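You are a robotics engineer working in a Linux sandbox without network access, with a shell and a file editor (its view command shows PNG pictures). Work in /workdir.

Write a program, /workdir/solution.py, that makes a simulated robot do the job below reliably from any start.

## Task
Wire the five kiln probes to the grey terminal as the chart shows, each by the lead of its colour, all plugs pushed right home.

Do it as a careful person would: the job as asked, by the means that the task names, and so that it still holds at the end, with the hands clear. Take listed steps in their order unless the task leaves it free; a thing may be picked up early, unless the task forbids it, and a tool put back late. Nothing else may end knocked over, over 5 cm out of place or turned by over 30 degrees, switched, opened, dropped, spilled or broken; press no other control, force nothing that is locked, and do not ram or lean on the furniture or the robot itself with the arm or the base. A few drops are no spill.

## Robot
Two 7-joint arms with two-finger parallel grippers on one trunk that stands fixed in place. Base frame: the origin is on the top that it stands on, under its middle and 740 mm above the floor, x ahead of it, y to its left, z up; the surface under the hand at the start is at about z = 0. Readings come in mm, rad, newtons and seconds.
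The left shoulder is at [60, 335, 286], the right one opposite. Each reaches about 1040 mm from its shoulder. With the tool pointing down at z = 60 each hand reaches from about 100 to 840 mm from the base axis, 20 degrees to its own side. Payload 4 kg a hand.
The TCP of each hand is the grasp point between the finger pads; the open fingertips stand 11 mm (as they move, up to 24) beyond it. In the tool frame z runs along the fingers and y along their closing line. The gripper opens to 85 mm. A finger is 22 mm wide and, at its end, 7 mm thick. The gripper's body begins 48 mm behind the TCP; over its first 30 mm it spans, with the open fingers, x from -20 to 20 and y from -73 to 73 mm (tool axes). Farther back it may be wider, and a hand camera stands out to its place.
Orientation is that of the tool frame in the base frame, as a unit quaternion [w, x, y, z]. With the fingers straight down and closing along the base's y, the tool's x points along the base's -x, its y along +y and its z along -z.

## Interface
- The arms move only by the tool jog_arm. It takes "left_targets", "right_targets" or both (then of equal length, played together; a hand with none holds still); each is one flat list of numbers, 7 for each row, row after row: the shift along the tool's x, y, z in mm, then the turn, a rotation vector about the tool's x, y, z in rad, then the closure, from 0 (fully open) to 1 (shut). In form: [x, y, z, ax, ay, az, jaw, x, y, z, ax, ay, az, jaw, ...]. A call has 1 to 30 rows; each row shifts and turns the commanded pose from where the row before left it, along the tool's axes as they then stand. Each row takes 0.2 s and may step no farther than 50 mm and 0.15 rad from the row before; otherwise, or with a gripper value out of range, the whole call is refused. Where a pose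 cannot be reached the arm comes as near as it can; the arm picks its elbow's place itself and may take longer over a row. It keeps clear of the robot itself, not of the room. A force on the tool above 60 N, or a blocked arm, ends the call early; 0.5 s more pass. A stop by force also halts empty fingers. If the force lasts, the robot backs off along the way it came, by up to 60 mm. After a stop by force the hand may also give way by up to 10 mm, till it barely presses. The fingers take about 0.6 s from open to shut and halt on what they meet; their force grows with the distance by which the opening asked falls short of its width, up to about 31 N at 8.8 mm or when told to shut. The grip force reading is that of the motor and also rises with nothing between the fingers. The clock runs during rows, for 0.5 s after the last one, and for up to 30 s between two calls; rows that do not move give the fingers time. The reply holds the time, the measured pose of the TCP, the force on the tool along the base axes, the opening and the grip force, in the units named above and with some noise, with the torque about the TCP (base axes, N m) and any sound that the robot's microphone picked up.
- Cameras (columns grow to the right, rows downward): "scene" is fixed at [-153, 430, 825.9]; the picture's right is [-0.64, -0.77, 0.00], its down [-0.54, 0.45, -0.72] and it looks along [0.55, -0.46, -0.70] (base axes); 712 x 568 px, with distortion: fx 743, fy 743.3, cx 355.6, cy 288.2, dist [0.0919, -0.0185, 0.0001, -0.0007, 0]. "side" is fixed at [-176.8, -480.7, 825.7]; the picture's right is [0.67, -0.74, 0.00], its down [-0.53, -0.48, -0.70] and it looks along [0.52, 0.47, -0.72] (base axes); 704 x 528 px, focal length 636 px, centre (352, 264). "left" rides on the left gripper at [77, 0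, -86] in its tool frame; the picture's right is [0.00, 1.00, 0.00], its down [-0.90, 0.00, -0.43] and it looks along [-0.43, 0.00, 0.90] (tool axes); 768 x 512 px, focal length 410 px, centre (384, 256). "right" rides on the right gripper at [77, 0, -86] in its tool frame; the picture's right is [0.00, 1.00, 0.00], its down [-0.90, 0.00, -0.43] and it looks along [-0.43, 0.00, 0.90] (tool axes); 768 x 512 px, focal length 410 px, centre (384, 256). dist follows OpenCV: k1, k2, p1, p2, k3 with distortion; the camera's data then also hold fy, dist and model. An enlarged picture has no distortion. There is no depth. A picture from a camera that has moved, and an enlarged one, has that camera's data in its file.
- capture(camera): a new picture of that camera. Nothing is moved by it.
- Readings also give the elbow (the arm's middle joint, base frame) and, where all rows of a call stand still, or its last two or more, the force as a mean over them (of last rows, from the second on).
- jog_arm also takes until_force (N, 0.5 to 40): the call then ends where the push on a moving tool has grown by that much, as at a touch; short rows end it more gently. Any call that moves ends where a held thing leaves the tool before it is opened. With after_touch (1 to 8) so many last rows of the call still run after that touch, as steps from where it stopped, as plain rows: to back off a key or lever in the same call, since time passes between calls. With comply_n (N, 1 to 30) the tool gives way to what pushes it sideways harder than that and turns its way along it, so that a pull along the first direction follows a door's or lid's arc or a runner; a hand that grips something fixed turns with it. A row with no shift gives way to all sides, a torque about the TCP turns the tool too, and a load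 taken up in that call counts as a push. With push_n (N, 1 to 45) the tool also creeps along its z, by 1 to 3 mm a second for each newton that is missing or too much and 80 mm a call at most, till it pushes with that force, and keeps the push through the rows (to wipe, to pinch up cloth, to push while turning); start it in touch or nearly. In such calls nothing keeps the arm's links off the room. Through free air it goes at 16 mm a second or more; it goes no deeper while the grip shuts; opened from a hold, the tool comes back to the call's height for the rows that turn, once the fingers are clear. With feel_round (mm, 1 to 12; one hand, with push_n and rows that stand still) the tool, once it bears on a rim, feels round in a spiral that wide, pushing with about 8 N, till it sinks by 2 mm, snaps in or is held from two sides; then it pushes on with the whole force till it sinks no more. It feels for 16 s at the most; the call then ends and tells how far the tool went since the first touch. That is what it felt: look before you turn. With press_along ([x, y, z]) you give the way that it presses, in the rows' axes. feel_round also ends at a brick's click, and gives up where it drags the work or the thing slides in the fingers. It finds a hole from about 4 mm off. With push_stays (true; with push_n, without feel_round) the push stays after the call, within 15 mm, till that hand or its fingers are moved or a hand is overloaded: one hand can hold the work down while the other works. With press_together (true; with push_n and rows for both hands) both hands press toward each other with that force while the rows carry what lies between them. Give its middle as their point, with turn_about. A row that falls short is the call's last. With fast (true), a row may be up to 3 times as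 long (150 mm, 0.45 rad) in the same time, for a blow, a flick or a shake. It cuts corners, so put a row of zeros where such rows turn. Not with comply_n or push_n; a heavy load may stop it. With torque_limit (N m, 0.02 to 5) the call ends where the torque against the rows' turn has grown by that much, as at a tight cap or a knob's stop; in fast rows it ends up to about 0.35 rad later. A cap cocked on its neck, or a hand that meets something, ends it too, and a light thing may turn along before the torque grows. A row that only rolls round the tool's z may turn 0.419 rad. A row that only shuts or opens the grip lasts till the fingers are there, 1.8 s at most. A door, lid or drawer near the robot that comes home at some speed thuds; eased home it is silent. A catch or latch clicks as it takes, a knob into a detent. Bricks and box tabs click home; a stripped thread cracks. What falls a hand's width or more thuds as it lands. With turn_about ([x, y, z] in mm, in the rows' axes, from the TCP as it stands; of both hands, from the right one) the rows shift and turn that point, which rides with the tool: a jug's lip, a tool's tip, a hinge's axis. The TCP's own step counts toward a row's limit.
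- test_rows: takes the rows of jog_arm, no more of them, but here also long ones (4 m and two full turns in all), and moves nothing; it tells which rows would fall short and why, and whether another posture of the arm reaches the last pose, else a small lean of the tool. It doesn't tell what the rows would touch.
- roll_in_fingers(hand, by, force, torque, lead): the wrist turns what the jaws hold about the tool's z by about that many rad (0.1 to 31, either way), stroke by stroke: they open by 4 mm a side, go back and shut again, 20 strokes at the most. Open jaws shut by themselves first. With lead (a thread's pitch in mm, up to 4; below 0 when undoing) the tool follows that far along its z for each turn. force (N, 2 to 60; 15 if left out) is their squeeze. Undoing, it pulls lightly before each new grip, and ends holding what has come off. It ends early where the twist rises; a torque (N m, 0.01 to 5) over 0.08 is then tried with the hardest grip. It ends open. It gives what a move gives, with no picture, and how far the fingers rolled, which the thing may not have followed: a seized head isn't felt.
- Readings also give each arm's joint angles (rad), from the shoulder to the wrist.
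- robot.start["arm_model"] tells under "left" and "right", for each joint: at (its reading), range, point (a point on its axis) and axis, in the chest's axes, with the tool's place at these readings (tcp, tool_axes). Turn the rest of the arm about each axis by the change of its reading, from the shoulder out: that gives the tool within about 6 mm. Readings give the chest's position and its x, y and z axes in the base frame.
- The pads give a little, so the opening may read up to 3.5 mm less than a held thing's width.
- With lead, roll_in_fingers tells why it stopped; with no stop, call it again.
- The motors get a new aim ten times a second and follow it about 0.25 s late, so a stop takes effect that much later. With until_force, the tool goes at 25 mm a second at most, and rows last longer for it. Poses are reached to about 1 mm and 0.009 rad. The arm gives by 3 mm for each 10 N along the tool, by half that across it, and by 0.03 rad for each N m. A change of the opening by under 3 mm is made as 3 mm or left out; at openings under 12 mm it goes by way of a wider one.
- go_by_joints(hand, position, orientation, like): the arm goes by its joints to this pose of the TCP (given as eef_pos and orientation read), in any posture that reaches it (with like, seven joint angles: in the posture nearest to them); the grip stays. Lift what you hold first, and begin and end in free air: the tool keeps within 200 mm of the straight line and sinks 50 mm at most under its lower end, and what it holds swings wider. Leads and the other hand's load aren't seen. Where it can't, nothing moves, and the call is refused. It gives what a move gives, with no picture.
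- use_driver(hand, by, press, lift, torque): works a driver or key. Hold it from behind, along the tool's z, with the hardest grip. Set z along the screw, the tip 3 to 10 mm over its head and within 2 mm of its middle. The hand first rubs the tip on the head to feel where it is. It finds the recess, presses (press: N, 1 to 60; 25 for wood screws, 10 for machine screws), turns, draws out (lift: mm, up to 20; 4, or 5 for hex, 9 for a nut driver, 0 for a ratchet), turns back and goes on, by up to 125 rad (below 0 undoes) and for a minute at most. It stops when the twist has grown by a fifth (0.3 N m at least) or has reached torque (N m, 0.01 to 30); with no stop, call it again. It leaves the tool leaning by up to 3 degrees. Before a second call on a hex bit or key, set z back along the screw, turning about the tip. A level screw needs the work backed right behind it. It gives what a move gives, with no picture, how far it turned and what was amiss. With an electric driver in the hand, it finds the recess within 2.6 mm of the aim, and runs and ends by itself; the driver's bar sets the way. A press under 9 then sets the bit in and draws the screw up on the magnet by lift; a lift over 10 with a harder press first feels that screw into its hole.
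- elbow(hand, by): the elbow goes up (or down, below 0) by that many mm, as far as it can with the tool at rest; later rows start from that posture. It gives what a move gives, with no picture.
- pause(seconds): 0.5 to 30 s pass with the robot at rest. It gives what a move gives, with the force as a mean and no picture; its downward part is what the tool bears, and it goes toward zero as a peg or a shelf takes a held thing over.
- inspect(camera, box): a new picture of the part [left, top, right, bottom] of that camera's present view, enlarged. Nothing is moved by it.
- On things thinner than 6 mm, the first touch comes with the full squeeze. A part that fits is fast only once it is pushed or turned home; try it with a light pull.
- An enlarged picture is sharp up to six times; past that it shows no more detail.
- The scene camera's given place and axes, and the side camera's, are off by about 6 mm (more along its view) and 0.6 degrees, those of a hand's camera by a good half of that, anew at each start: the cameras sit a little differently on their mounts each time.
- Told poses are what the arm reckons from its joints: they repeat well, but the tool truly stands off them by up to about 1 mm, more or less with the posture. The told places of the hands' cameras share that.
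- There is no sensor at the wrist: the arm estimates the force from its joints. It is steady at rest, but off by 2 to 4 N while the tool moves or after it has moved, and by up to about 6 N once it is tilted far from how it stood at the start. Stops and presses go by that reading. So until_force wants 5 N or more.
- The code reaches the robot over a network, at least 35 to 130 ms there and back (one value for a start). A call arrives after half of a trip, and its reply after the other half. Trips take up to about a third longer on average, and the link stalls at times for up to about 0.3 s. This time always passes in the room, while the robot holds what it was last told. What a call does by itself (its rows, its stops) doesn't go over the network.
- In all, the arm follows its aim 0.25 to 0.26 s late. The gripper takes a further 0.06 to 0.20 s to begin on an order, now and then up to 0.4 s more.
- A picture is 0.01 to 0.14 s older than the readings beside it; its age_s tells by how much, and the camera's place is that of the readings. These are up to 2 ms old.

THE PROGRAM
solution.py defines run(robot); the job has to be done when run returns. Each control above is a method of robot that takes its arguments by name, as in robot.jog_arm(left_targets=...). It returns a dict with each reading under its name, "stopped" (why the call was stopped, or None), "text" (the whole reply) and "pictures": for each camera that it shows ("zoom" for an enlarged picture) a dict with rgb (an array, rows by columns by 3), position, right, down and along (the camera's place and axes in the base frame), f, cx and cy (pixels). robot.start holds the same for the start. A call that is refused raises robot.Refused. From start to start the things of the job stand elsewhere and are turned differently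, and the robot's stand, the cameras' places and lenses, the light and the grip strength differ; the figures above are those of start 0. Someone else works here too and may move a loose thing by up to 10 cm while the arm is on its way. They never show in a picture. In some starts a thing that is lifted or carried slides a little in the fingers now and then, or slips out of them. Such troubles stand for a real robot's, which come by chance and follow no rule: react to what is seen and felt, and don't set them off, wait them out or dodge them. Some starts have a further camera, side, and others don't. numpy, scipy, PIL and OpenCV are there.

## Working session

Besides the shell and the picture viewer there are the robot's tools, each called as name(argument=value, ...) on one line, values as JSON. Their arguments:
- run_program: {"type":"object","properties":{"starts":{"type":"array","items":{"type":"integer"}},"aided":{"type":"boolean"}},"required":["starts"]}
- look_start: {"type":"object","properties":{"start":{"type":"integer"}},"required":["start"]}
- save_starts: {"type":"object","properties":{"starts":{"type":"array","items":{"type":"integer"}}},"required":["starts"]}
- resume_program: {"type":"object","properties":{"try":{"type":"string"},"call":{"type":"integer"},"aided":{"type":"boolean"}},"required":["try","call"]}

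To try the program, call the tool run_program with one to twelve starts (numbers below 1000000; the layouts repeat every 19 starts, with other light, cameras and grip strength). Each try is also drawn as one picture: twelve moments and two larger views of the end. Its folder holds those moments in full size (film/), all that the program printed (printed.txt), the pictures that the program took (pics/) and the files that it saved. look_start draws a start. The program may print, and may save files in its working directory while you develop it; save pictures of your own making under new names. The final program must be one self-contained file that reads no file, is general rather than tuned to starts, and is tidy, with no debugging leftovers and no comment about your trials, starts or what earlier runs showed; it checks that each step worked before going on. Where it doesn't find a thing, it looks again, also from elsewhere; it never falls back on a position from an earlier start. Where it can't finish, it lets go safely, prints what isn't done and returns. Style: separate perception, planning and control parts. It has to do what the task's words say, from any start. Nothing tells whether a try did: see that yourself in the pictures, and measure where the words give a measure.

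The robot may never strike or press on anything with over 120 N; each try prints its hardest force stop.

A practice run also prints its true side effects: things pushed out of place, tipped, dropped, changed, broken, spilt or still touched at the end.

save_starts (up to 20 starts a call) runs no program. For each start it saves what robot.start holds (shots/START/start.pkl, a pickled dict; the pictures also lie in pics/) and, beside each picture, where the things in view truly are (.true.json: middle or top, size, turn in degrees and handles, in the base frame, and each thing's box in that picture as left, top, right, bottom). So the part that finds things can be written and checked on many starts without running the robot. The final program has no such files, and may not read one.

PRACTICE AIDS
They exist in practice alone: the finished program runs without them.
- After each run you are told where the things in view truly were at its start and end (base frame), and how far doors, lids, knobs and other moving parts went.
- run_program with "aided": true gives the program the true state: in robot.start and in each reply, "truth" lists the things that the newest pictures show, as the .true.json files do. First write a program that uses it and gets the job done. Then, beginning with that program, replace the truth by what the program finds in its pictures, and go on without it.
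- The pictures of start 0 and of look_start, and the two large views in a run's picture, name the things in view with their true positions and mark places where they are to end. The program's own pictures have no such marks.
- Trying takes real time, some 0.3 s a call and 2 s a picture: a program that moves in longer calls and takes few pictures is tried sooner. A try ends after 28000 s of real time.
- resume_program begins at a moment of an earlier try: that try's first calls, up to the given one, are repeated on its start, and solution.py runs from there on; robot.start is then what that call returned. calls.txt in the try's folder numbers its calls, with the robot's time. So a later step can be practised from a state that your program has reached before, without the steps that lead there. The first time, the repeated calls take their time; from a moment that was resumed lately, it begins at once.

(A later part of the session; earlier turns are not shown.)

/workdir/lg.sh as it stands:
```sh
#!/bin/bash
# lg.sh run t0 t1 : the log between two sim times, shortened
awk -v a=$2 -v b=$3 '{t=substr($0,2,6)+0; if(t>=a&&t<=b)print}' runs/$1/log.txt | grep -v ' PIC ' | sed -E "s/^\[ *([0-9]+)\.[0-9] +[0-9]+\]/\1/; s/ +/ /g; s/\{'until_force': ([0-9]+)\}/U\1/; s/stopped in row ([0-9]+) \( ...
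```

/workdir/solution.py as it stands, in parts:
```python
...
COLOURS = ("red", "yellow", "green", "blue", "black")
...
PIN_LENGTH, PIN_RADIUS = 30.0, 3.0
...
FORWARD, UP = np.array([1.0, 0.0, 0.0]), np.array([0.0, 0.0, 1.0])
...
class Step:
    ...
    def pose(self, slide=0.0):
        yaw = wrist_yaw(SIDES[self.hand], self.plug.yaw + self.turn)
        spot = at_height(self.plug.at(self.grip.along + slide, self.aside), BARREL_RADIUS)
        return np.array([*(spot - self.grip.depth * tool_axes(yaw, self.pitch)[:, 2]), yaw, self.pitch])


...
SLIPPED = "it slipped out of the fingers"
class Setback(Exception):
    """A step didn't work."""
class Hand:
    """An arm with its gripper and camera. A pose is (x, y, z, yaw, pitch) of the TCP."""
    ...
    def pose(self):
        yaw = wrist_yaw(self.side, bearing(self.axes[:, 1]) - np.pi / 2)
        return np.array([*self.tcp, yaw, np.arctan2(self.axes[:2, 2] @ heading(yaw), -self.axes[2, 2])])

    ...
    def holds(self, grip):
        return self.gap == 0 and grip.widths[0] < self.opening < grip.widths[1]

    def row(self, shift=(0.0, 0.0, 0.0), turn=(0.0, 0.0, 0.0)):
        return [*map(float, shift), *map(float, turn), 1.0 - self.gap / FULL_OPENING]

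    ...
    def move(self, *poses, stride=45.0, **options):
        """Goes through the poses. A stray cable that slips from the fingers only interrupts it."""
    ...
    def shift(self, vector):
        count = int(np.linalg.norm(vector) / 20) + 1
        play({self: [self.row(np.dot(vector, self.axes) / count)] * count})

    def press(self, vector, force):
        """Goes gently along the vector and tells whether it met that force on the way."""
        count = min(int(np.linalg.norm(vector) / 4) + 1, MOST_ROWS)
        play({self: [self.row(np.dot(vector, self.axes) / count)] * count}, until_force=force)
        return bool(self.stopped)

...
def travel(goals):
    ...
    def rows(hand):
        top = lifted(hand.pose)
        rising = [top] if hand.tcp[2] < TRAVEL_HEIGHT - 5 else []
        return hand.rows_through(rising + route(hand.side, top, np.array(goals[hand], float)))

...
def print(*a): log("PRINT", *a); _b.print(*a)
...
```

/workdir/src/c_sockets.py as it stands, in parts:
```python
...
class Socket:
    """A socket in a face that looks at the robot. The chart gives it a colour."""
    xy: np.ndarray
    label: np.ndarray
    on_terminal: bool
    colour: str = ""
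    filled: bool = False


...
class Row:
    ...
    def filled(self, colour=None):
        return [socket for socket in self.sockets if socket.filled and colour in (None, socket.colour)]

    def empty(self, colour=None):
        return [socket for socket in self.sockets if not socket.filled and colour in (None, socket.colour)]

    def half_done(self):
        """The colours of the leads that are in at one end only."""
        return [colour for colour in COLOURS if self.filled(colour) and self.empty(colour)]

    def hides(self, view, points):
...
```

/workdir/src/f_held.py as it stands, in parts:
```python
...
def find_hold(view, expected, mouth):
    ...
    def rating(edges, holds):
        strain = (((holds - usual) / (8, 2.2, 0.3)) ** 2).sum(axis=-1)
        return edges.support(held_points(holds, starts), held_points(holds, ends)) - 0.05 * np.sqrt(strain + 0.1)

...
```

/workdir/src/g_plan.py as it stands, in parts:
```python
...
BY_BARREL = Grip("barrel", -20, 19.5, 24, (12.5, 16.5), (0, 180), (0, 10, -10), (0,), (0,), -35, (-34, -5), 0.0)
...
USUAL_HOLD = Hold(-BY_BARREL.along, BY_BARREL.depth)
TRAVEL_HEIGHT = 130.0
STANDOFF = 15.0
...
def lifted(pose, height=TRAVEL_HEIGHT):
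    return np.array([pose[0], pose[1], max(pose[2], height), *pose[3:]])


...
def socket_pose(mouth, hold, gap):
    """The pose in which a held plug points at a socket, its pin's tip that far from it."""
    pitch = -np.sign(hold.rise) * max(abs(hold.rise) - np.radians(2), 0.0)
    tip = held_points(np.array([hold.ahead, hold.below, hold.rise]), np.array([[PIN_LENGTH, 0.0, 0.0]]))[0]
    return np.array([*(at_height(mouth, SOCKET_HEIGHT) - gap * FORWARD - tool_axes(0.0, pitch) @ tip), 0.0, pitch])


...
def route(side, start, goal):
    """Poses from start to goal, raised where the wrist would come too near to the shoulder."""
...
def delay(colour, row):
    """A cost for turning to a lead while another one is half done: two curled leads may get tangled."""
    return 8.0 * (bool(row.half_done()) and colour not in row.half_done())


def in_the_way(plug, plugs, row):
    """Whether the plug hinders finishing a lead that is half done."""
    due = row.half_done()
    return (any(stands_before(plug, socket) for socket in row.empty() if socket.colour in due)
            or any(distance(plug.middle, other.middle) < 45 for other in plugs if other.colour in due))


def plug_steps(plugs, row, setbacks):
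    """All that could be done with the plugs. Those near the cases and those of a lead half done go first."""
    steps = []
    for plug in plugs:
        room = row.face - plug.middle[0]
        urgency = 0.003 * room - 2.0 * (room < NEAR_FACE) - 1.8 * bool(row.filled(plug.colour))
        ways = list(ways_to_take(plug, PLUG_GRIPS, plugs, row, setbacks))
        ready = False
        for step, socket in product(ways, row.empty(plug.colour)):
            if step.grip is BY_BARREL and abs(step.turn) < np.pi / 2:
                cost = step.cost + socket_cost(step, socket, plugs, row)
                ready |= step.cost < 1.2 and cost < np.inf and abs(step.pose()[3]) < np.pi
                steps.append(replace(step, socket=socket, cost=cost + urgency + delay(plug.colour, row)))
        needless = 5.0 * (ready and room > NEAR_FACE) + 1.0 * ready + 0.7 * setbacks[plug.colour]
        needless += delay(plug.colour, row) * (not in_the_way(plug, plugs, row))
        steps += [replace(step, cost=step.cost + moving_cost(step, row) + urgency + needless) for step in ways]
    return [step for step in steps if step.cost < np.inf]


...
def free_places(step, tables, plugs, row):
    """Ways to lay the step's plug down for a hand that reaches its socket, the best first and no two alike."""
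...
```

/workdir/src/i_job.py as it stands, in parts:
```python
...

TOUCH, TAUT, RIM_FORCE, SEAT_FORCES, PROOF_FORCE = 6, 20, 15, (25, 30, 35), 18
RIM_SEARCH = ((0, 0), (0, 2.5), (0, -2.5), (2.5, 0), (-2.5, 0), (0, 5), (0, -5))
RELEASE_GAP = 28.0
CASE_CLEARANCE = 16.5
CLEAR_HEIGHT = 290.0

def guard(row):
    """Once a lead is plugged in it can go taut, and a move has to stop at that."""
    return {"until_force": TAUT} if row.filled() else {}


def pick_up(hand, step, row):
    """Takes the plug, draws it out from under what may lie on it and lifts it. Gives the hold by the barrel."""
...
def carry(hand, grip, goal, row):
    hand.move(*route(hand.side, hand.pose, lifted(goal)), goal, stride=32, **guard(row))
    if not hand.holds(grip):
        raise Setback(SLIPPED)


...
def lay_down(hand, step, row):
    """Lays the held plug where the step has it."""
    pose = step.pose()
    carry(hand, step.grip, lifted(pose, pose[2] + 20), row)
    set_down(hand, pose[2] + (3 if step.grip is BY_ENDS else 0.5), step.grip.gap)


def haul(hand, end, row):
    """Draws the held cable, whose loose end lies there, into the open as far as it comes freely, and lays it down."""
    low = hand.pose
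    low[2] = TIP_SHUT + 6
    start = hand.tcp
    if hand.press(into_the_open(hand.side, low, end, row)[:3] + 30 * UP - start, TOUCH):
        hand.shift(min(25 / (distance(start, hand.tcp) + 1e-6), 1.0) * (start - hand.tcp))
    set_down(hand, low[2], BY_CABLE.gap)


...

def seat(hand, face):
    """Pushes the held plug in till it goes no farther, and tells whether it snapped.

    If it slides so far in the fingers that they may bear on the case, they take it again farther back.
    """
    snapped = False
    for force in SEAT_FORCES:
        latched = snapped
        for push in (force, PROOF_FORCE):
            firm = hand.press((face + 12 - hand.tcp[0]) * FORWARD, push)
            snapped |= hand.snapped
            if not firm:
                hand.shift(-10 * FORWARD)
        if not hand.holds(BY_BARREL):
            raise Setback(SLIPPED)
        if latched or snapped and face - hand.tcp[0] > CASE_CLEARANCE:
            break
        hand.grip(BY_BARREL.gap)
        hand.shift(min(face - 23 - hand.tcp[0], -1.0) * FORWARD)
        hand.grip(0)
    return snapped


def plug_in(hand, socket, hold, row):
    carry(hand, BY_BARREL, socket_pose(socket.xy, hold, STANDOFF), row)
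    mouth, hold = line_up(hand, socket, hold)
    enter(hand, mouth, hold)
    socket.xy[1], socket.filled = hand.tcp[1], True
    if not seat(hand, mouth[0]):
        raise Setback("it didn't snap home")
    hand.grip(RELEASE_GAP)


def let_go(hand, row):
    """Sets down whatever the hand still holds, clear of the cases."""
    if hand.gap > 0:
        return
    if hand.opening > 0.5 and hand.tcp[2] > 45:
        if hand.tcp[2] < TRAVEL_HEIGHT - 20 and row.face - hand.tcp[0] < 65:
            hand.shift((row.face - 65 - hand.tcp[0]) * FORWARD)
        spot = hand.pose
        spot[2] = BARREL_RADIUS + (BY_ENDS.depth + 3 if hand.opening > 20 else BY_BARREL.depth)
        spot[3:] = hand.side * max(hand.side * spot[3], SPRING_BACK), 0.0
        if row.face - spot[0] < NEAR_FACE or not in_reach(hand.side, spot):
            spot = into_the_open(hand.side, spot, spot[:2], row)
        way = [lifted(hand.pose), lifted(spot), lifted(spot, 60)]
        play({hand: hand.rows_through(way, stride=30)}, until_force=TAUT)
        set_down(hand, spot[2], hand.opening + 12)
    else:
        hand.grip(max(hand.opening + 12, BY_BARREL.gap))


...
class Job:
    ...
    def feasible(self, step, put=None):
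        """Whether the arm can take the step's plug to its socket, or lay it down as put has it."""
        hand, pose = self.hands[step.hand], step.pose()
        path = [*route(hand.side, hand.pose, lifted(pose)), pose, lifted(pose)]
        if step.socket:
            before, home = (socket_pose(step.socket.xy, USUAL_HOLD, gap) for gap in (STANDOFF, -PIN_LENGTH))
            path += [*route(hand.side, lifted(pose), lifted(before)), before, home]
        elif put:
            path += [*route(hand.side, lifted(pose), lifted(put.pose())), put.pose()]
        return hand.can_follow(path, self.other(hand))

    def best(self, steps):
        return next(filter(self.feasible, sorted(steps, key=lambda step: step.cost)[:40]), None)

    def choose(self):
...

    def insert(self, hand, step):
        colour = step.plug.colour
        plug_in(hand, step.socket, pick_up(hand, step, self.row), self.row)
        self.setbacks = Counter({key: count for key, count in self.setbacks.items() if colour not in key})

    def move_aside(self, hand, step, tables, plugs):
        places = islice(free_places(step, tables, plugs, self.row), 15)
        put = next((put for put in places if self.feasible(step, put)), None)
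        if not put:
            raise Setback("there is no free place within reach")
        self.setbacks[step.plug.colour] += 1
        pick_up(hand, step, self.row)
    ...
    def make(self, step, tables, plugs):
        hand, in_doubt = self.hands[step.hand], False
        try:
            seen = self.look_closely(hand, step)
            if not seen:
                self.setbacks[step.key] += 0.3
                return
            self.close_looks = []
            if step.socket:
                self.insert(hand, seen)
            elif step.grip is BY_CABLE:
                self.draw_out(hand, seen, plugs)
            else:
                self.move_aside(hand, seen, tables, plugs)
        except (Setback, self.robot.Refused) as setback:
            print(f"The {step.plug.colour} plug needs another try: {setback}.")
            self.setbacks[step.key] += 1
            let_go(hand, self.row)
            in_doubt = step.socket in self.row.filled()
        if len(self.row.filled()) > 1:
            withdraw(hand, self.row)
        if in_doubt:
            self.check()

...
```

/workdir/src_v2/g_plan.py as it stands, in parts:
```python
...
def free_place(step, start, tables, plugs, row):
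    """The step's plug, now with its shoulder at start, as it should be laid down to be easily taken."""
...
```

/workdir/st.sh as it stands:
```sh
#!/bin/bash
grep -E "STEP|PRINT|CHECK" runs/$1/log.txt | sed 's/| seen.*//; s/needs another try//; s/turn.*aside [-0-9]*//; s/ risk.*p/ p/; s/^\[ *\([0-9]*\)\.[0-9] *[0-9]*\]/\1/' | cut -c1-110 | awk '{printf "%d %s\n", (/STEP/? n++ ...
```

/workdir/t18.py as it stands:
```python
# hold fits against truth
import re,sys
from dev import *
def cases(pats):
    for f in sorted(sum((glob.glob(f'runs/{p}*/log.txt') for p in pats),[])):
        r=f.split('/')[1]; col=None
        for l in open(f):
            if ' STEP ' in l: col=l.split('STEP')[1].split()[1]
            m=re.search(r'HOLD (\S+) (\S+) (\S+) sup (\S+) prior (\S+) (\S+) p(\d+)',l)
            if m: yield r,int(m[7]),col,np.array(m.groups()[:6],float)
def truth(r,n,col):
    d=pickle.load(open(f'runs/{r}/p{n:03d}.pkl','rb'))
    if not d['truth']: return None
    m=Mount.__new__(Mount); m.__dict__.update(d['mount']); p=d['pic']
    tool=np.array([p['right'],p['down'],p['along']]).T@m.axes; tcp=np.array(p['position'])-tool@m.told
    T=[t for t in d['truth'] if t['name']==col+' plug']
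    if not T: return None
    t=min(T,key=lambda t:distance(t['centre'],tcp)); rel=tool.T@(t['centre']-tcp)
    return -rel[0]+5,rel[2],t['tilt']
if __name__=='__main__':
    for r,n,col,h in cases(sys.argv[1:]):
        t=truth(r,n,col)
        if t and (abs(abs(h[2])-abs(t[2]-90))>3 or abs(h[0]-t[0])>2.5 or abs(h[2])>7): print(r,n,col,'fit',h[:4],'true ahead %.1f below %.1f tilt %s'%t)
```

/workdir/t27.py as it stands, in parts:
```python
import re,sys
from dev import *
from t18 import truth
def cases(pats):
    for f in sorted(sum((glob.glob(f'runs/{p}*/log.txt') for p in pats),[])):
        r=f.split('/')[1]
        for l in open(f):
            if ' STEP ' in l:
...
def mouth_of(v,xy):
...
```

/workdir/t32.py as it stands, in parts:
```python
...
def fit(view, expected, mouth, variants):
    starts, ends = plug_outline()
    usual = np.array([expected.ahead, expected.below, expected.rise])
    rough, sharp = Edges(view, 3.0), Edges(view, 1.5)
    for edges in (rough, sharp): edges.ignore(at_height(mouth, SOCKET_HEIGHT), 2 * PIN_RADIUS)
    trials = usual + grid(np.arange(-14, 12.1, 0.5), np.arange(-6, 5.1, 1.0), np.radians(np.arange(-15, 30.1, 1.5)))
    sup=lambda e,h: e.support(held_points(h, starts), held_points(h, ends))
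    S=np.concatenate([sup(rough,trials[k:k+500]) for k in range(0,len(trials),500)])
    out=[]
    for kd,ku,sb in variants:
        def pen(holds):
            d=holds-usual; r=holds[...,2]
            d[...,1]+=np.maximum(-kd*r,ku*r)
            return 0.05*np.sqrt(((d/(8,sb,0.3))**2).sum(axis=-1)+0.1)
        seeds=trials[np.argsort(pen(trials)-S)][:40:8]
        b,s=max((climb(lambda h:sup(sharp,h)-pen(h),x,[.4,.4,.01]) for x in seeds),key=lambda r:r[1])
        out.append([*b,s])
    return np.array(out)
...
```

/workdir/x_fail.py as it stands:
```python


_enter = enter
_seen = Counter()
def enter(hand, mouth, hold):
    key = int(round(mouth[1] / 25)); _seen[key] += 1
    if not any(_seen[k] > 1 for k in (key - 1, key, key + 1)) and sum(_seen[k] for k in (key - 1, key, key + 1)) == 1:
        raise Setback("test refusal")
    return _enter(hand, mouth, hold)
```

```bash
cd /workdir && cat > x_jam.py <<'E'


def run(robot):
    name = "left"
    hand = Hand.__new__(Hand); hand.robot, hand.name, hand.side, hand.gap = robot, name, 1.0, 0
    last = {}
    rd = hand.read
    def read(r):
        rd(r); last["r"] = r
    hand.read = read
    read(robot.start)
    def show(tag):
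        r = last["r"]
        print(tag, hand.tcp, "pitch %.1f" % np.degrees(hand.pose[4]), "F", r[name + "_force"], "T", r[name + "_torque"], "op", hand.opening, hand.snapped, (hand.stopped or "")[:30])
    show("start")
    exec(PLAN)

PLAN = '''
hand.press(40 * FORWARD, 25); show("push")
hand.shift(-2 * FORWARD); show("back")
hand.shift(-2.5 * UP); show("down")
hand.press(40 * FORWARD, 25); show("push")
hand.press(10 * FORWARD, 18); show("push")
'''
E
cat src/[a-y]_*.py x_jam.py > solution.py; sed -n '98,101p' runs/016_start32/calls.txt
```

```text
98 186.9 s inspect
99 188.3 s jog_arm
100 189.9 s jog_arm
101 191.7 s jog_arm
```

resume_program(try="016_start32", call=100, aided=true)

```text
start 32: the program ran to its end; ended at 198 s after 5 calls; force stops 0; side effects: kiln red lead a is still touched; picture: runs/017_start32/film.png
truly, at the start (base frame, mm): red lead middle [298.0, -134.0, 4.0]; red plug middle [311.0, 116.0, 7.0], turned -17.0 degrees; red plug middle [313.0, -388.0, 7.0], turned 177.0 degrees; yellow lead middle [124.0, 6.0, 3.0]; yellow plug middle [136.0, 266.0, 7.0], turned 177.0 degrees; yellow plug middle [112.0, -254.0, 7.0], turned -2.0 degrees; green lead middle [255.0, -166.0, 3.0]; green plug middle [251.0, 94.0, 7.0], turned -180.0 degrees; green plug middle [260.0, -426.0, 7.0], turned 1.0 degrees; black lead middle [316.0, -4.0, 3.0]; black plug middle [328.0, 250.0, 7.0], turned 1.0 degrees; black plug middle [234.0, -246.0, 8.0], turned 155.0 degrees; blue lead middle [198.0, -130.0, 3.0]; blue plug middle [183.0, 129.0, 7.0], turned 4.0 degrees; blue plug middle [212.0, -390.0, 7.0], turned -177.0 degrees; wiring chart middle [646.0, -120.0, 133.0], turned -89.0 degrees
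truly, at the end (base frame, mm): red lead middle [247.0, 177.0, 16.0]; red plug middle [405.0, 300.0, 50.0], turned 90.0 degrees; red plug middle [201.0, -52.0, 8.0], turned 24.0 degrees; yellow lead middle [115.0, 6.0, 3.0]; yellow plug middle [137.0, 263.0, 7.0], turned 171.0 degrees; yellow plug middle [112.0, -254.0, 7.0], turned -2.0 degrees; green lead middle [182.0, -60.0, 6.0]; green plug middle [189.0, 54.0, 14.0], turned -80.0 degrees; green plug middle [248.0, -273.0, 8.0], turned 177.0 degrees; black lead middle [289.0, -150.0, 10.0]; black plug middle [169.0, -110.0, 8.0], turned 23.0 degrees; black plug middle [229.0, -211.0, 8.0], turned -18.0 degrees; blue lead middle [209.0, -153.0, 3.0]; blue plug middle [166.0, 102.0, 8.0], turned 58.0 degrees; blue plug middle [215.0, -413.0, 8.0], turned 16.0 degrees
start [369.2 300.   70.6] pitch 3.9 F [0.3, -1.4, -4.4] T [0.06, 0.46, -0.05] op 14.8 False 
push [372.4 300.4  70.8] pitch 3.4 F [0.7, -2.0, -3.1] T [0.19, 0.48, 0.13] op 14.8 False stopped in row 6 (left hand): 
back [372.1 300.3  70.3] pitch 4.2 F [4.2, -2.5, -5.2] T [0.18, 0.51, 0.09] op 14.8 False 
down [371.9 300.3  70.1] pitch 4.6 F [3.2, -2.8, 0.5] T [0.28, 0.3, 0.06] op 14.8 False 
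push [393.4 299.9  67.8] pitch 3.2 F [1.2, -2.9, -2.1] T [0.39, 0.32, 0.04] op 14.8 True stopped in row 11 (left hand):
push [393.5 300.   67.9] pitch 2.9 F [-14.9, -3.6, 2.2] T [0.22, 0.27, 0.01] op 14.8 False
```

```bash
cd /workdir && W=170 ./lg.sh 016_start32 2640 2730 | grep -v test_rows
```

```text
2641 #1175 jog r 5 U20 [301.3, -101.1, 128.6] yaw -105.0 pitch -0.1 F [-1.2, 1.5, -2.1] op 2.9 32.4 
2649 #1176 jog r 30 U6 [158.8, -24.1, 63.9] yaw -105.0 pitch -0.1 F [0.5, 0.8, -0.6] op 2.9 32.5 STOP30 the force on the tool change 
2650 #1177 jog r 2 [179.2, -35.5, 73.4] yaw -105.0 pitch -0.1 F [-0.6, 2.8, -0.5] op 2.9 33.2 
2653 #1178 jog r 11 U6 [178.6, -35.0, 29.8] yaw -105.1 pitch 0.1 F [-2.5, 1.1, 1.5] op 2.9 33.1 
2654 #1179 jog r 1 [178.7, -35.0, 29.7] yaw -105.1 pitch 0.1 F [-2.1, 1.0, 1.1] op 17.9 0.1 
2664 #1180 jog r 30 U20 [184.6, -38.5, 238.9] yaw -105.0 pitch 0.0 F [4.7, -0.2, -6.1] op 18.7 2.3 STOP26 the force on the tool change 
2675 #1181 jog r 16 U20 [336.8, -38.5, 118.8] yaw -179.9 pitch -0.1 F [-0.7, 2.0, 0.5] op 17.9 0.1 
2682 #1182 jog r 30 U20 [335.8, -38.8, 288.4] yaw 179.8 pitch -0.1 F [-0.7, 1.0, -4.2] op 17.9 0.0 
2687 #1183 jog l 24 [369.0, 200.3, 379.8] yaw 0.1 pitch -21.9 F [2.6, -1.6, -0.5] op 85.3 0.2 STOP15 the force on the tool passed 
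2687 #1183 jog r 24 [344.2, -109.9, 303.8] yaw -75.1 pitch -14.3 F [-3.7, 10.6, -15.9] op 18.5 0.8 STOP15 the force on the tool passed 
2690 #1184 jog r 11 [345.6, -126.2, 302.0] yaw -42.3 pitch -19.0 F [-2.1, 12.6, -17.5] op 21.3 3.2 STOP7 the force on the tool passed 
2693 #1185 jog l 1 [369.0, 200.3, 379.8] yaw 0.1 pitch -21.9 F [2.7, -1.7, -0.6] op 85.3 0.1 
2693 #1185 jog r 1 [343.6, -121.9, 293.7] yaw -40.9 pitch -19.9 F [-1.6, 5.1, -5.7] op 84.8 0.0 
2696 #1186 go_ r 0 [394.8, -187.7, 287.9] yaw 1.2 pitch -15.4 F [-5.2, 17.7, -22.2] op 85.3 0.0 stopped (right hand): the force on the tool passed its limit 
2700 #1187 go_ l 0 [419.9, 220.0, 330.4] yaw -0.1 pitch -9.8 F [0.1, -1.3, 0.0] op 85.3 0.3 
2701 #1188 jog l 4 [373.2, 201.9, 376.8] yaw 0.1 pitch -20.5 F [0.0, -2.7, 0.6] op 85.3 0.1 STOP4 the force on the tool passed 
2701 #1188 jog r 4 [377.3, -183.2, 300.8] yaw 2.7 pitch -19.5 F [-4.0, 13.6, -18.7] op 85.3 0.0 STOP4 the force on the tool passed 
2702 #1189 jog r 3 [371.5, -188.0, 325.0] yaw 2.3 pitch -21.5 F [-0.7, 2.1, -0.5] op 85.3 0.1 STOP3 the force on the tool passed 
2705 #1192 jog l 4 [378.2, 290.1, 289.9] yaw 0.2 pitch -35.0 F [2.8, -0.5, -1.9] op 85.3 0.0 
2705 #1192 jog r 4 [376.6, -289.2, 286.8] yaw -0.4 pitch -34.8 F [-3.2, 4.6, 0.8] op 85.3 0.1 
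2707 #1195 jog l 6 [347.9, 110.1, 330.2] yaw -0.1 pitch -11.9 F [2.0, -2.3, 0.3] op 85.3 0.1 
2707 #1195 jog r 6 [348.3, -108.2, 330.1] yaw -0.1 pitch -11.9 F [-2.2, 0.8, 0.9] op 85.3 0.0 
2707 STEP left green cable at [312. 39.] yaw 70 turn 0 pitch 0 aside 0 -> None cost 8.97 risk 0.30 p275 
2711 #1199 jog l 10 [306.8, 24.4, 130.4] yaw 70.2 pitch -0.2 F [2.0, -1.4, 0.9] op 85.3 0.1 
2711 #1199 jog r 10 [500.4, -462.5, 376.7] yaw -57.5 pitch -0.6 F [-0.9, 1.1, 0.4] op 85.3 0.0 
2711 CLOSE [318.51 63.92] yaw 70 score 0.81 TRUE green plug [405.0, 150.0, 50.0] rel [-151.7 -50.1 79.8] tilt 90
2712 #1201 jog l 4 [313.7, 50.0, 40.3] yaw 69.6 pitch 0.1 F [0.0, -2.8, -0.4] op 17.9 0.0 
2714 #1202 jog l 5 U6 [314.4, 49.1, 28.3] yaw 69.7 pitch -0.1 F [1.5, -4.1, 1.3] op 17.9 0.5 STOP5 force 
2715 #1203 jog l 1 [313.4, 49.0, 28.2] yaw 69.7 pitch -0.1 F [2.1, -4.8, 0.9] op 2.3 34.1 
2720 #1204 jog l 5 U20 [316.1, 62.1, 117.3] yaw 70.2 pitch 0.6 F [3.4, 2.9, -5.8] op 2.1 34.7 STOP5 force 
2720 PRINT The green plug needs another try: the hand was held back.
2722 #1205 jog l 9 U20 [304.4, 72.4, 121.6] yaw 70.6 pitch 1.2 F [5.6, 2.6, -8.5] op 2.3 34.8 STOP2 force 
2728 #1206 jog l 24 U6 [301.7, 68.1, 30.8] yaw 70.5 pitch 1.1 F [-0.6, -2.4, -0.8] op 2.1 34.9 
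2729 #1207 jog l 1 [301.6, 68.2, 30.7] yaw 70.5 pitch 1.1 F [-0.5, -1.9, -0.8] op 14.0 0.0 
```

```bash
cd /workdir && ./st.sh 016_start21 0 200 | cut -c1-100 | tail -75
```

```text
36 1195 STEP left red barrel at [364. 108.] yaw 12  -> [455. 450.] cost 2.62 p135 
37 1202 STEP right red neck at [293.  34.] yaw 13  -> None cost 4.37 p138 
38 1209 STEP right blue barrel at [292. -97.] yaw -3  -> [ 463. -221.] cost 4.37 p141 
38 1236 PRINT The blue plug : test refusal.
39 1270 STEP right red ends at [355. 114.] yaw 77  -> None cost 1.66 p145 
40 1277 STEP left red barrel at [356. 112.] yaw 70  -> [455. 450.] cost 2.98 p148 
40 1289 PRINT The red plug : the hand was held back.
41 1306 STEP left red ends at [360. 120.] yaw 74  -> None cost 2.00 p151 
42 1313 STEP right blue ends at [198. -69.] yaw -104  -> None cost 4.01 p154 
43 1355 STEP right red ends at [358. 119.] yaw 71  -> None cost 2.12 p157 
44 1363 STEP right blue ends at [251. -67.] yaw -75  -> None cost 4.57 p160 
45 1404 STEP right red ends at [355. 110.] yaw 65  -> None cost 2.59 p163 
46 1412 STEP left red barrel at [355. 109.] yaw 63  -> [455. 450.] cost 4.49 p166 
47 1419 STEP right red neck at [353. 111.] yaw 66  -> None cost 3.23 p169 
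48 1431 STEP left red ends at [299.  41.] yaw 34  -> None cost 4.94 p174 
49 1483 STEP right yellow ends at [349.  41.] yaw -25  -> None cost 2.62 p177 
49 1496 PRINT The yellow plug : the fingers missed it.
50 1515 STEP left yellow ends at [352.  37.] yaw -33  -> None cost 4.61 p182 
51 1523 STEP left red pin at [291. 126.] yaw 37  -> None cost 5.04 p185 
52 1566 STEP left blue ends at [287. 173.] yaw -97  -> None cost 5.23 p188 
53 1610 STEP left red pin at [300. 179.] yaw 63  -> None cost 5.77 p191 
54 1652 STEP right yellow ends at [381. 122.] yaw 150  -> None cost 4.89 p194 
54 1665 PRINT The yellow plug : the fingers missed it.
55 1680 STEP left red pin at [338. 254.] yaw 70  -> None cost 4.36 p197 
56 1727 STEP left yellow barrel at [377. 124.] yaw -170  -> None cost 5.02 p200 
57 1741 STEP left red cable at [297. 190.] yaw 95  -> None cost 5.69 p207 
58 1782 STEP right red cable at [220.  41.] yaw -105  -> None cost 5.91 p210 
59 1792 STEP left yellow cable at [128.  66.] yaw 90  -> None cost 5.96 p213 
60 1842 STEP right yellow cable at [240.   7.] yaw -20  -> None cost 5.44 p216 
61 1849 STEP left red cable at [228.  71.] yaw 75  -> None cost 6.21 p219 
62 1891 STEP left yellow neck at [357. 100.] yaw -178  -> None cost 5.96 p222 
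62 1896 PRINT The yellow plug : there is no free place within reach.
63 1907 STEP right yellow neck at [357. 100.] yaw -178  -> None cost 6.07 p225 
64 1949 STEP right red barrel at [389.  28.] yaw -6  -> [458. 151.] cost 0.78 p228 
65 1996 STEP left red barrel at [231. 132.] yaw -156  -> [455. 450.] cost 0.82 p232 
65 2030 PRINT The red plug : it sits badly in the fingers.
66 2064 STEP right red barrel at [321. 292.] yaw -0  -> None cost 0.55 p236 
66 2069 PRINT The red plug : there is no free place within reach.
67 2081 STEP left red ends at [321. 291.] yaw -2  -> None cost 0.86 p239 
68 2129 STEP left red barrel at [262.  76.] yaw 60  -> [455. 450.] cost 0.31 p242 
69 2195 STEP right blue barrel at [206.  92.] yaw -131  -> [ 463. -221.] cost 2.23 p246 
70 2258 STEP left blue pin at [322. 116.] yaw -128  -> None cost 1.02 p250 
70 2268 PRINT The blue plug : the fingers missed it.
71 2283 STEP right blue pin at [321. 117.] yaw -131  -> None cost 2.03 p253 
72 2326 STEP left blue barrel at [265.  96.] yaw -167  -> [461.  50.] cost 3.53 p256 
72 2349 PRINT The blue plug : the hand was held back.
73 2396 STEP right blue ends at [279. 121.] yaw 45  -> None cost 2.20 p259 
73 2413 PRINT The blue plug : it slipped out of the fingers.
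74 2426 STEP right blue barrel at [285. 127.] yaw 28  -> [461.  50.] cost 3.41 p262 
75 2478 STEP left yellow pin at [357.  27.] yaw -90  -> None cost 5.59 p266 
75 2499 PRINT The yellow plug : it slipped out of the fingers.
76 2511 STEP left yellow barrel at [284.  -3.] yaw -160  -> [456. 376.] cost 4.03 p269 
76 2540 PRINT The yellow plug : the hand was held back.
77 2570 STEP right yellow barrel at [261. -60.] yaw 177  -> [458. 101.] cost 4.17 p272 
78 2629 STEP left yellow barrel at [269. 157.] yaw 100  -> [456. 376.] cost -1.23 p276 
78 2653 PRINT The yellow plug : the hand was held back.
79 2685 STEP left yellow barrel at [247. 144.] yaw 72  -> [456. 376.] cost 0.35 p279 
79 2708 PRINT The yellow plug : the hand was held back.
80 2738 STEP left yellow ends at [234. 147.] yaw 79  -> None cost 0.71 p282 
80 2756 PRINT The yellow plug : it slipped out of the fingers.
81 2770 STEP right yellow ends at [215. 161.] yaw -155  -> None cost 1.73 p285 
82 2808 STEP right yellow ends at [189.  99.] yaw -155  -> None cost 2.44 p288 
83 2855 STEP left yellow barrel at [181.  57.] yaw 169  -> [456. 376.] cost 2.73 p291 
83 2884 PRINT The yellow plug : the hand was held back.
84 2914 STEP right yellow ends at [262. 171.] yaw 59  -> None cost 2.95 p294 
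84 2932 PRINT The yellow plug : it slipped out of the fingers.
85 2945 STEP right yellow barrel at [251.  85.] yaw -149  -> None cost 3.73 p297 
86 2955 STEP left yellow barrel at [273. 100.] yaw 31  -> [456. 376.] cost 3.60 p300 
86 2981 PRINT The yellow plug : the hand was held back.
87 3010 STEP left yellow pin at [251. 157.] yaw 44  -> None cost 4.07 p303 
88 3058 STEP left yellow neck at [313. 202.] yaw 60  -> None cost 4.68 p306 
88 3068 PRINT The yellow plug : the fingers missed it.
89 3083 STEP left yellow barrel at [301. 193.] yaw 93  -> [456. 376.] cost 4.84 p309 
89 3094 PRINT The yellow plug : the hand was held back.
89 3106 PRINT Not done: the yellow lead isn't in at the probe.
```

```bash
cd /workdir && sed -i 's/for kd,ku,sb in variants/for kd,ku,sb,sr in variants/; s/(8,sb,0.3)/(8,sb,sr)/; s/^V=.*/V=[(20,0,2.2,.3),(20,0,2.2,.2),(20,0,1.8,.2),(16,0,2.2,.3),(16,0,1.8,.22),(20,0,2.2,.14)]/' t32.py && export OMP_NUM_THREADS=1; (python3 t32.py hA.pkl 010 012) 2>&1 | tail -4 & (python3 t32.py hB.pkl 013 016) 2>&1 | tail -4; wait; sed -i 's/^for (r,n,col,h,F,t),e,q.*/print("big tipz",(abs(E[:,:,1])>2.5).sum(0),"big rise",(abs(E[:,:,3])>3.5).sum(0),"big pad",(abs(E[:,:,2])>2.5).sum(0))\n&/' t33.py; python3 t33.py | head -22
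```

```text
158
234
down 28
  v 0 mean tipx,tipz,pad,rise [1.7 0.7 1.1 0.8] sd [0.9 0.9 0.9 0.6] p95 [3.6 2.4 2.6 1.9]
  v 1 mean tipx,tipz,pad,rise [1.8 0.8 1.2 0.9] sd [0.8 0.9 0.8 0.6] p95 [3.7 2.3 2.7 1.9]
  v 2 mean tipx,tipz,pad,rise [1.7 0.7 1.1 0.8] sd [1.  0.9 0.9 0.7] p95 [3.8 2.6 2.7 2. ]
  v 3 mean tipx,tipz,pad,rise [2.  1.  1.4 0.9] sd [1.  1.  1.  0.7] p95 [4.3 2.9 3.3 2.1]
  v 4 mean tipx,tipz,pad,rise [2.1 1.  1.5 0.9] sd [1.2 1.2 1.1 0.7] p95 [4.7 3.5 3.8 2. ]
  v 5 mean tipx,tipz,pad,rise [2.  0.9 1.5 1.1] sd [0.8 0.8 0.8 0.7] p95 [3.9 2.3 3.  2.2]
level 335
  v 0 mean tipx,tipz,pad,rise [1.1 0.5 0.6 0.1] sd [0.7 0.8 0.8 1. ] p95 [2.2 1.8 1.7 1.7]
  v 1 mean tipx,tipz,pad,rise [1.1 0.5 0.6 0.1] sd [0.7 0.8 0.7 0.8] p95 [2.1 1.8 1.7 1.4]
  v 2 mean tipx,tipz,pad,rise [1.  0.4 0.4 0.1] sd [0.7 0.7 0.7 0.9] p95 [2.  1.6 1.5 1.5]
  v 3 mean tipx,tipz,pad,rise [1.1 0.5 0.6 0.1] sd [0.7 0.8 0.7 1. ] p95 [2.1 1.8 1.7 1.8]
  v 4 mean tipx,tipz,pad,rise [1.  0.4 0.4 0.1] sd [0.7 0.8 0.7 0.9] p95 [2.  1.7 1.5 1.7]
  v 5 mean tipx,tipz,pad,rise [1.1 0.5 0.6 0.1] sd [0.7 0.8 0.7 0.8] p95 [2.1 1.9 1.7 1.6]
up 29
  v 0 mean tipx,tipz,pad,rise [ 1.6  1.9  1.5 -0.6] sd [0.7 2.4 0.9 2.8] p95 [2.6 7.2 3.  6.1]
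  v 1 mean tipx,tipz,pad,rise [ 1.8  2.4  1.5 -1.1] sd [1.  2.9 0.9 3.1] p95 [3.3 9.2 3.2 8.8]
  v 2 mean tipx,tipz,pad,rise [ 1.6  2.4  1.5 -1.2] sd [1.  2.8 0.9 2.9] p95 [2.7 9.1 2.9 8. ]
  v 3 mean tipx,tipz,pad,rise [ 1.6  1.9  1.6 -0.6] sd [0.7 2.4 0.9 2.8] p95 [2.7 7.1 3.3 6. ]
  v 4 mean tipx,tipz,pad,rise [ 1.8  2.4  1.6 -1. ] sd [1.2 2.9 1.  2.9] p95 [4.5 9.  3.6 7.9]
  v 5 mean tipx,tipz,pad,rise [ 1.8  2.9  1.5 -1.7] sd [1.2 3.4 1.  3.7] p95 [ 4.7 10.5  3.1  9.9]
big tipz [15 13 14 17 18 13] big rise [7 7 6 6 7 9] big pad [14 11 10 14 13 11]
```

```bash
cd /workdir && cp -r src src_v4 && python3 - <<'E'
import re
def sub(f,a,b,n=1):
    s=open('src/'+f).read(); assert s.count(a)>=1,(f,a); assert n==0 or s.count(a)==n,(f,a,s.count(a)); open('src/'+f,'w').write(s.replace(a,b))
sub('f_held.py','''        strain = (((holds - usual) / (8, 2.2, 0.3)) ** 2).sum(axis=-1)
''','''        change = holds - usual
        change[..., 1] -= expected.ahead * np.minimum(holds[..., 2], 0)  # A plug that lay nose down had its back up.
        strain = ((change / (8, 2.2, 0.3)) ** 2).sum(axis=-1)
''')
sub('c_sockets.py','''    filled: bool = False
''','''    tried: bool = False
    filled: bool = False
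''')
sub('c_sockets.py','''    def half_done(self):
        """The colours of the leads that are in at one end only."""
        return [colour for colour in COLOURS if self.filled(colour) and self.empty(colour)]
''','''    def under_way(self):
        """The colours of the leads that have been taken to a socket, but aren't yet in at both ends."""
        return {socket.colour for socket in self.sockets if socket.tried and self.empty(socket.colour)}
''')
sub('g_plan.py','row.half_done()','row.under_way()',0)
sub('g_plan.py','while another one is half done','while another one is under way')
sub('g_plan.py','a lead that is half done','a lead that is under way')
sub('g_plan.py','those of a lead half done go first','those of a lead under way go first')
sub('g_plan.py','1.8 * bool(row.filled(plug.colour))','1.8 * (plug.colour in row.under_way())')
sub('i_job.py','''TOUCH, TAUT, RIM_FORCE, SEAT_FORCES, PROOF_FORCE = 6, 20, 15, (25, 30, 35), 18
''','''TOUCH, HAUL_FORCE, TAUT = 6, 13, 20
RIM_FORCE, SEAT_FORCES, PROOF_FORCE = 15, (25, 30, 35), 18
''')
sub('i_job.py','''RELEASE_GAP = 28.0
CASE_CLEARANCE = 16.5
''','''JAM_SEARCH = (-2.5, 5.0, -7.5, 5.0)
RELEASE_GAP = 28.0
CASE_CLEARANCE, WELL_IN = 16.5, 32.0  # from the TCP to the face
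''')
sub('i_job.py','''    hand.move(*route(hand.side, hand.pose, lifted(goal)), goal, stride=32, **guard(row))
''','''    top = lifted(hand.pose)
    hand.move(top, *route(hand.side, top, lifted(goal)), goal, stride=32, **guard(row))
''')
sub('i_job.py','30 * UP - start, TOUCH)','30 * UP - start, HAUL_FORCE)')
sub('i_job.py','''def seat(hand, face):
    """Pushes the held plug in till it goes no farther, and tells whether it snapped.

    If it slides so far in the fingers that they may bear on the case, they take it again farther back.
    """
    snapped = False
    for force in SEAT_FORCES:
        latched = snapped
        for push in (force, PROOF_FORCE):
            firm = hand.press((face + 12 - hand.tcp[0]) * FORWARD, push)
            snapped |= hand.snapped
            if not firm:
                hand.shift(-10 * FORWARD)
        if not hand.holds(BY_BARREL):
            raise Setback(SLIPPED)
        if latched''','''def push_in(hand, face, force):
    """Pushes the held plug till it goes no farther, and tells whether it snapped. A jam is eased by tilting it."""
    snapped = False
    for higher in JAM_SEARCH:
        for push in (force, PROOF_FORCE):
            firm = hand.press((face + 12 - hand.tcp[0]) * FORWARD, push)
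            snapped |= hand.snapped
            if not firm:
                hand.shift(-10 * FORWARD)
        if not hand.holds(BY_BARREL):
            raise Setback(SLIPPED)
        if snapped or face - hand.tcp[0] < WELL_IN:
            return snapped
        hand.shift(higher * UP - 2 * FORWARD)
    raise Setback("the pin jammed")


def seat(hand, face):
    """Pushes the held plug right home, and tells whether it snapped.

    If it slides so far in the fingers that they may bear on the case, they take it again farther back.
    """
    snapped = False
    for force in SEAT_FORCES:
        latched = snapped
        snapped |= push_in(hand, face, force)
        if latched''')
sub('i_job.py','''def plug_in(hand, socket, hold, row):
    carry(''','''def plug_in(hand, socket, hold, row):
    socket.tried = True
    carry(''')
sub('i_job.py','''def let_go(hand, row):
''','''def back_away(hand, row):
    """Draws a hand that stands low before the cases back from them."""
    if hand.tcp[2] < TRAVEL_HEIGHT - 20 and row.face - hand.tcp[0] < 65:
        hand.shift((row.face - 65 - hand.tcp[0]) * FORWARD)


def let_go(hand, row):
''')
sub('i_job.py','''        if hand.tcp[2] < TRAVEL_HEIGHT - 20 and row.face - hand.tcp[0] < 65:
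            hand.shift((row.face - 65 - hand.tcp[0]) * FORWARD)
        spot = hand.pose''','''        back_away(hand, row)
        spot = hand.pose''')
sub('i_job.py','''        if step.socket:
            before, home = (socket_pose(step.socket.xy, USUAL_HOLD, gap) for gap in (STANDOFF, -PIN_LENGTH))
            path += [*route(hand.side, lifted(pose), lifted(before)), before, home]
        elif put:
            path += [*route(hand.side, lifted(pose), lifted(put.pose())), put.pose()]
''','''        if put:
            path += [*route(hand.side, lifted(pose), lifted(put.pose())), put.pose()]
        elif step.socket:
            before, home = (socket_pose(step.socket.xy, USUAL_HOLD, gap) for gap in (STANDOFF, -PIN_LENGTH))
            path += [*route(hand.side, lifted(pose), lifted(before)), before, home]
''')
sub('i_job.py','''    def insert(self, hand, step):
        colour = step.plug.colour
        plug_in(hand, step.socket, pick_up(hand, step, self.row), self.row)
        self.setbacks = Counter({key: count for key, count in self.setbacks.items() if colour not in key})

    def move_aside(self, hand, step, tables, plugs):
        places = islice(free_places(step, tables, plugs, self.row), 15)
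        put = next((put for put in places if self.feasible(step, put)), None)
        if not put:
            raise Setback("there is no free place within reach")
''','''    def free_place(self, step, tables, plugs):
        for put in islice(free_places(step, tables, plugs, self.row), 15):
            if self.feasible(step, put):
                return put
        raise Setback("there is no free place within reach")

    def insert(self, hand, step, tables, plugs):
        """Takes a plug to its socket. If it won't go in, it is laid in a free place for the next try."""
        hold = pick_up(hand, step, self.row)
        try:
            plug_in(hand, step.socket, hold, self.row)
        except Setback:
            back_away(hand, self.row)
            if hand.holds(BY_BARREL):
                step.socket.filled = False
                with suppress(Setback):
                    lay_down(hand, self.free_place(step, tables, plugs), self.row)
            raise
        self.setbacks = Counter({key: count for key, count in self.setbacks.items() if step.plug.colour not in key})

    def move_aside(self, hand, step, tables, plugs):
        put = self.free_place(step, tables, plugs)
''')
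sub('i_job.py','self.insert(hand, seen)','self.insert(hand, seen, tables, plugs)')
E
./build.sh dev x_fail.py; awk 'length>120' solution.py | head -3 | cut -c1-80
```

```text
1711 solution.py
    _log.write(f"[{_state['t']:6.1f} {_time.time()-_T0:5.0f}] " + " ".join(np.ar
                _pickle.dump({"pic": d, "hand": kw["camera"], "truth": r.get("tr
                if "fall short" in r["text"] or _state["tr"] == [1] and not _sta
```

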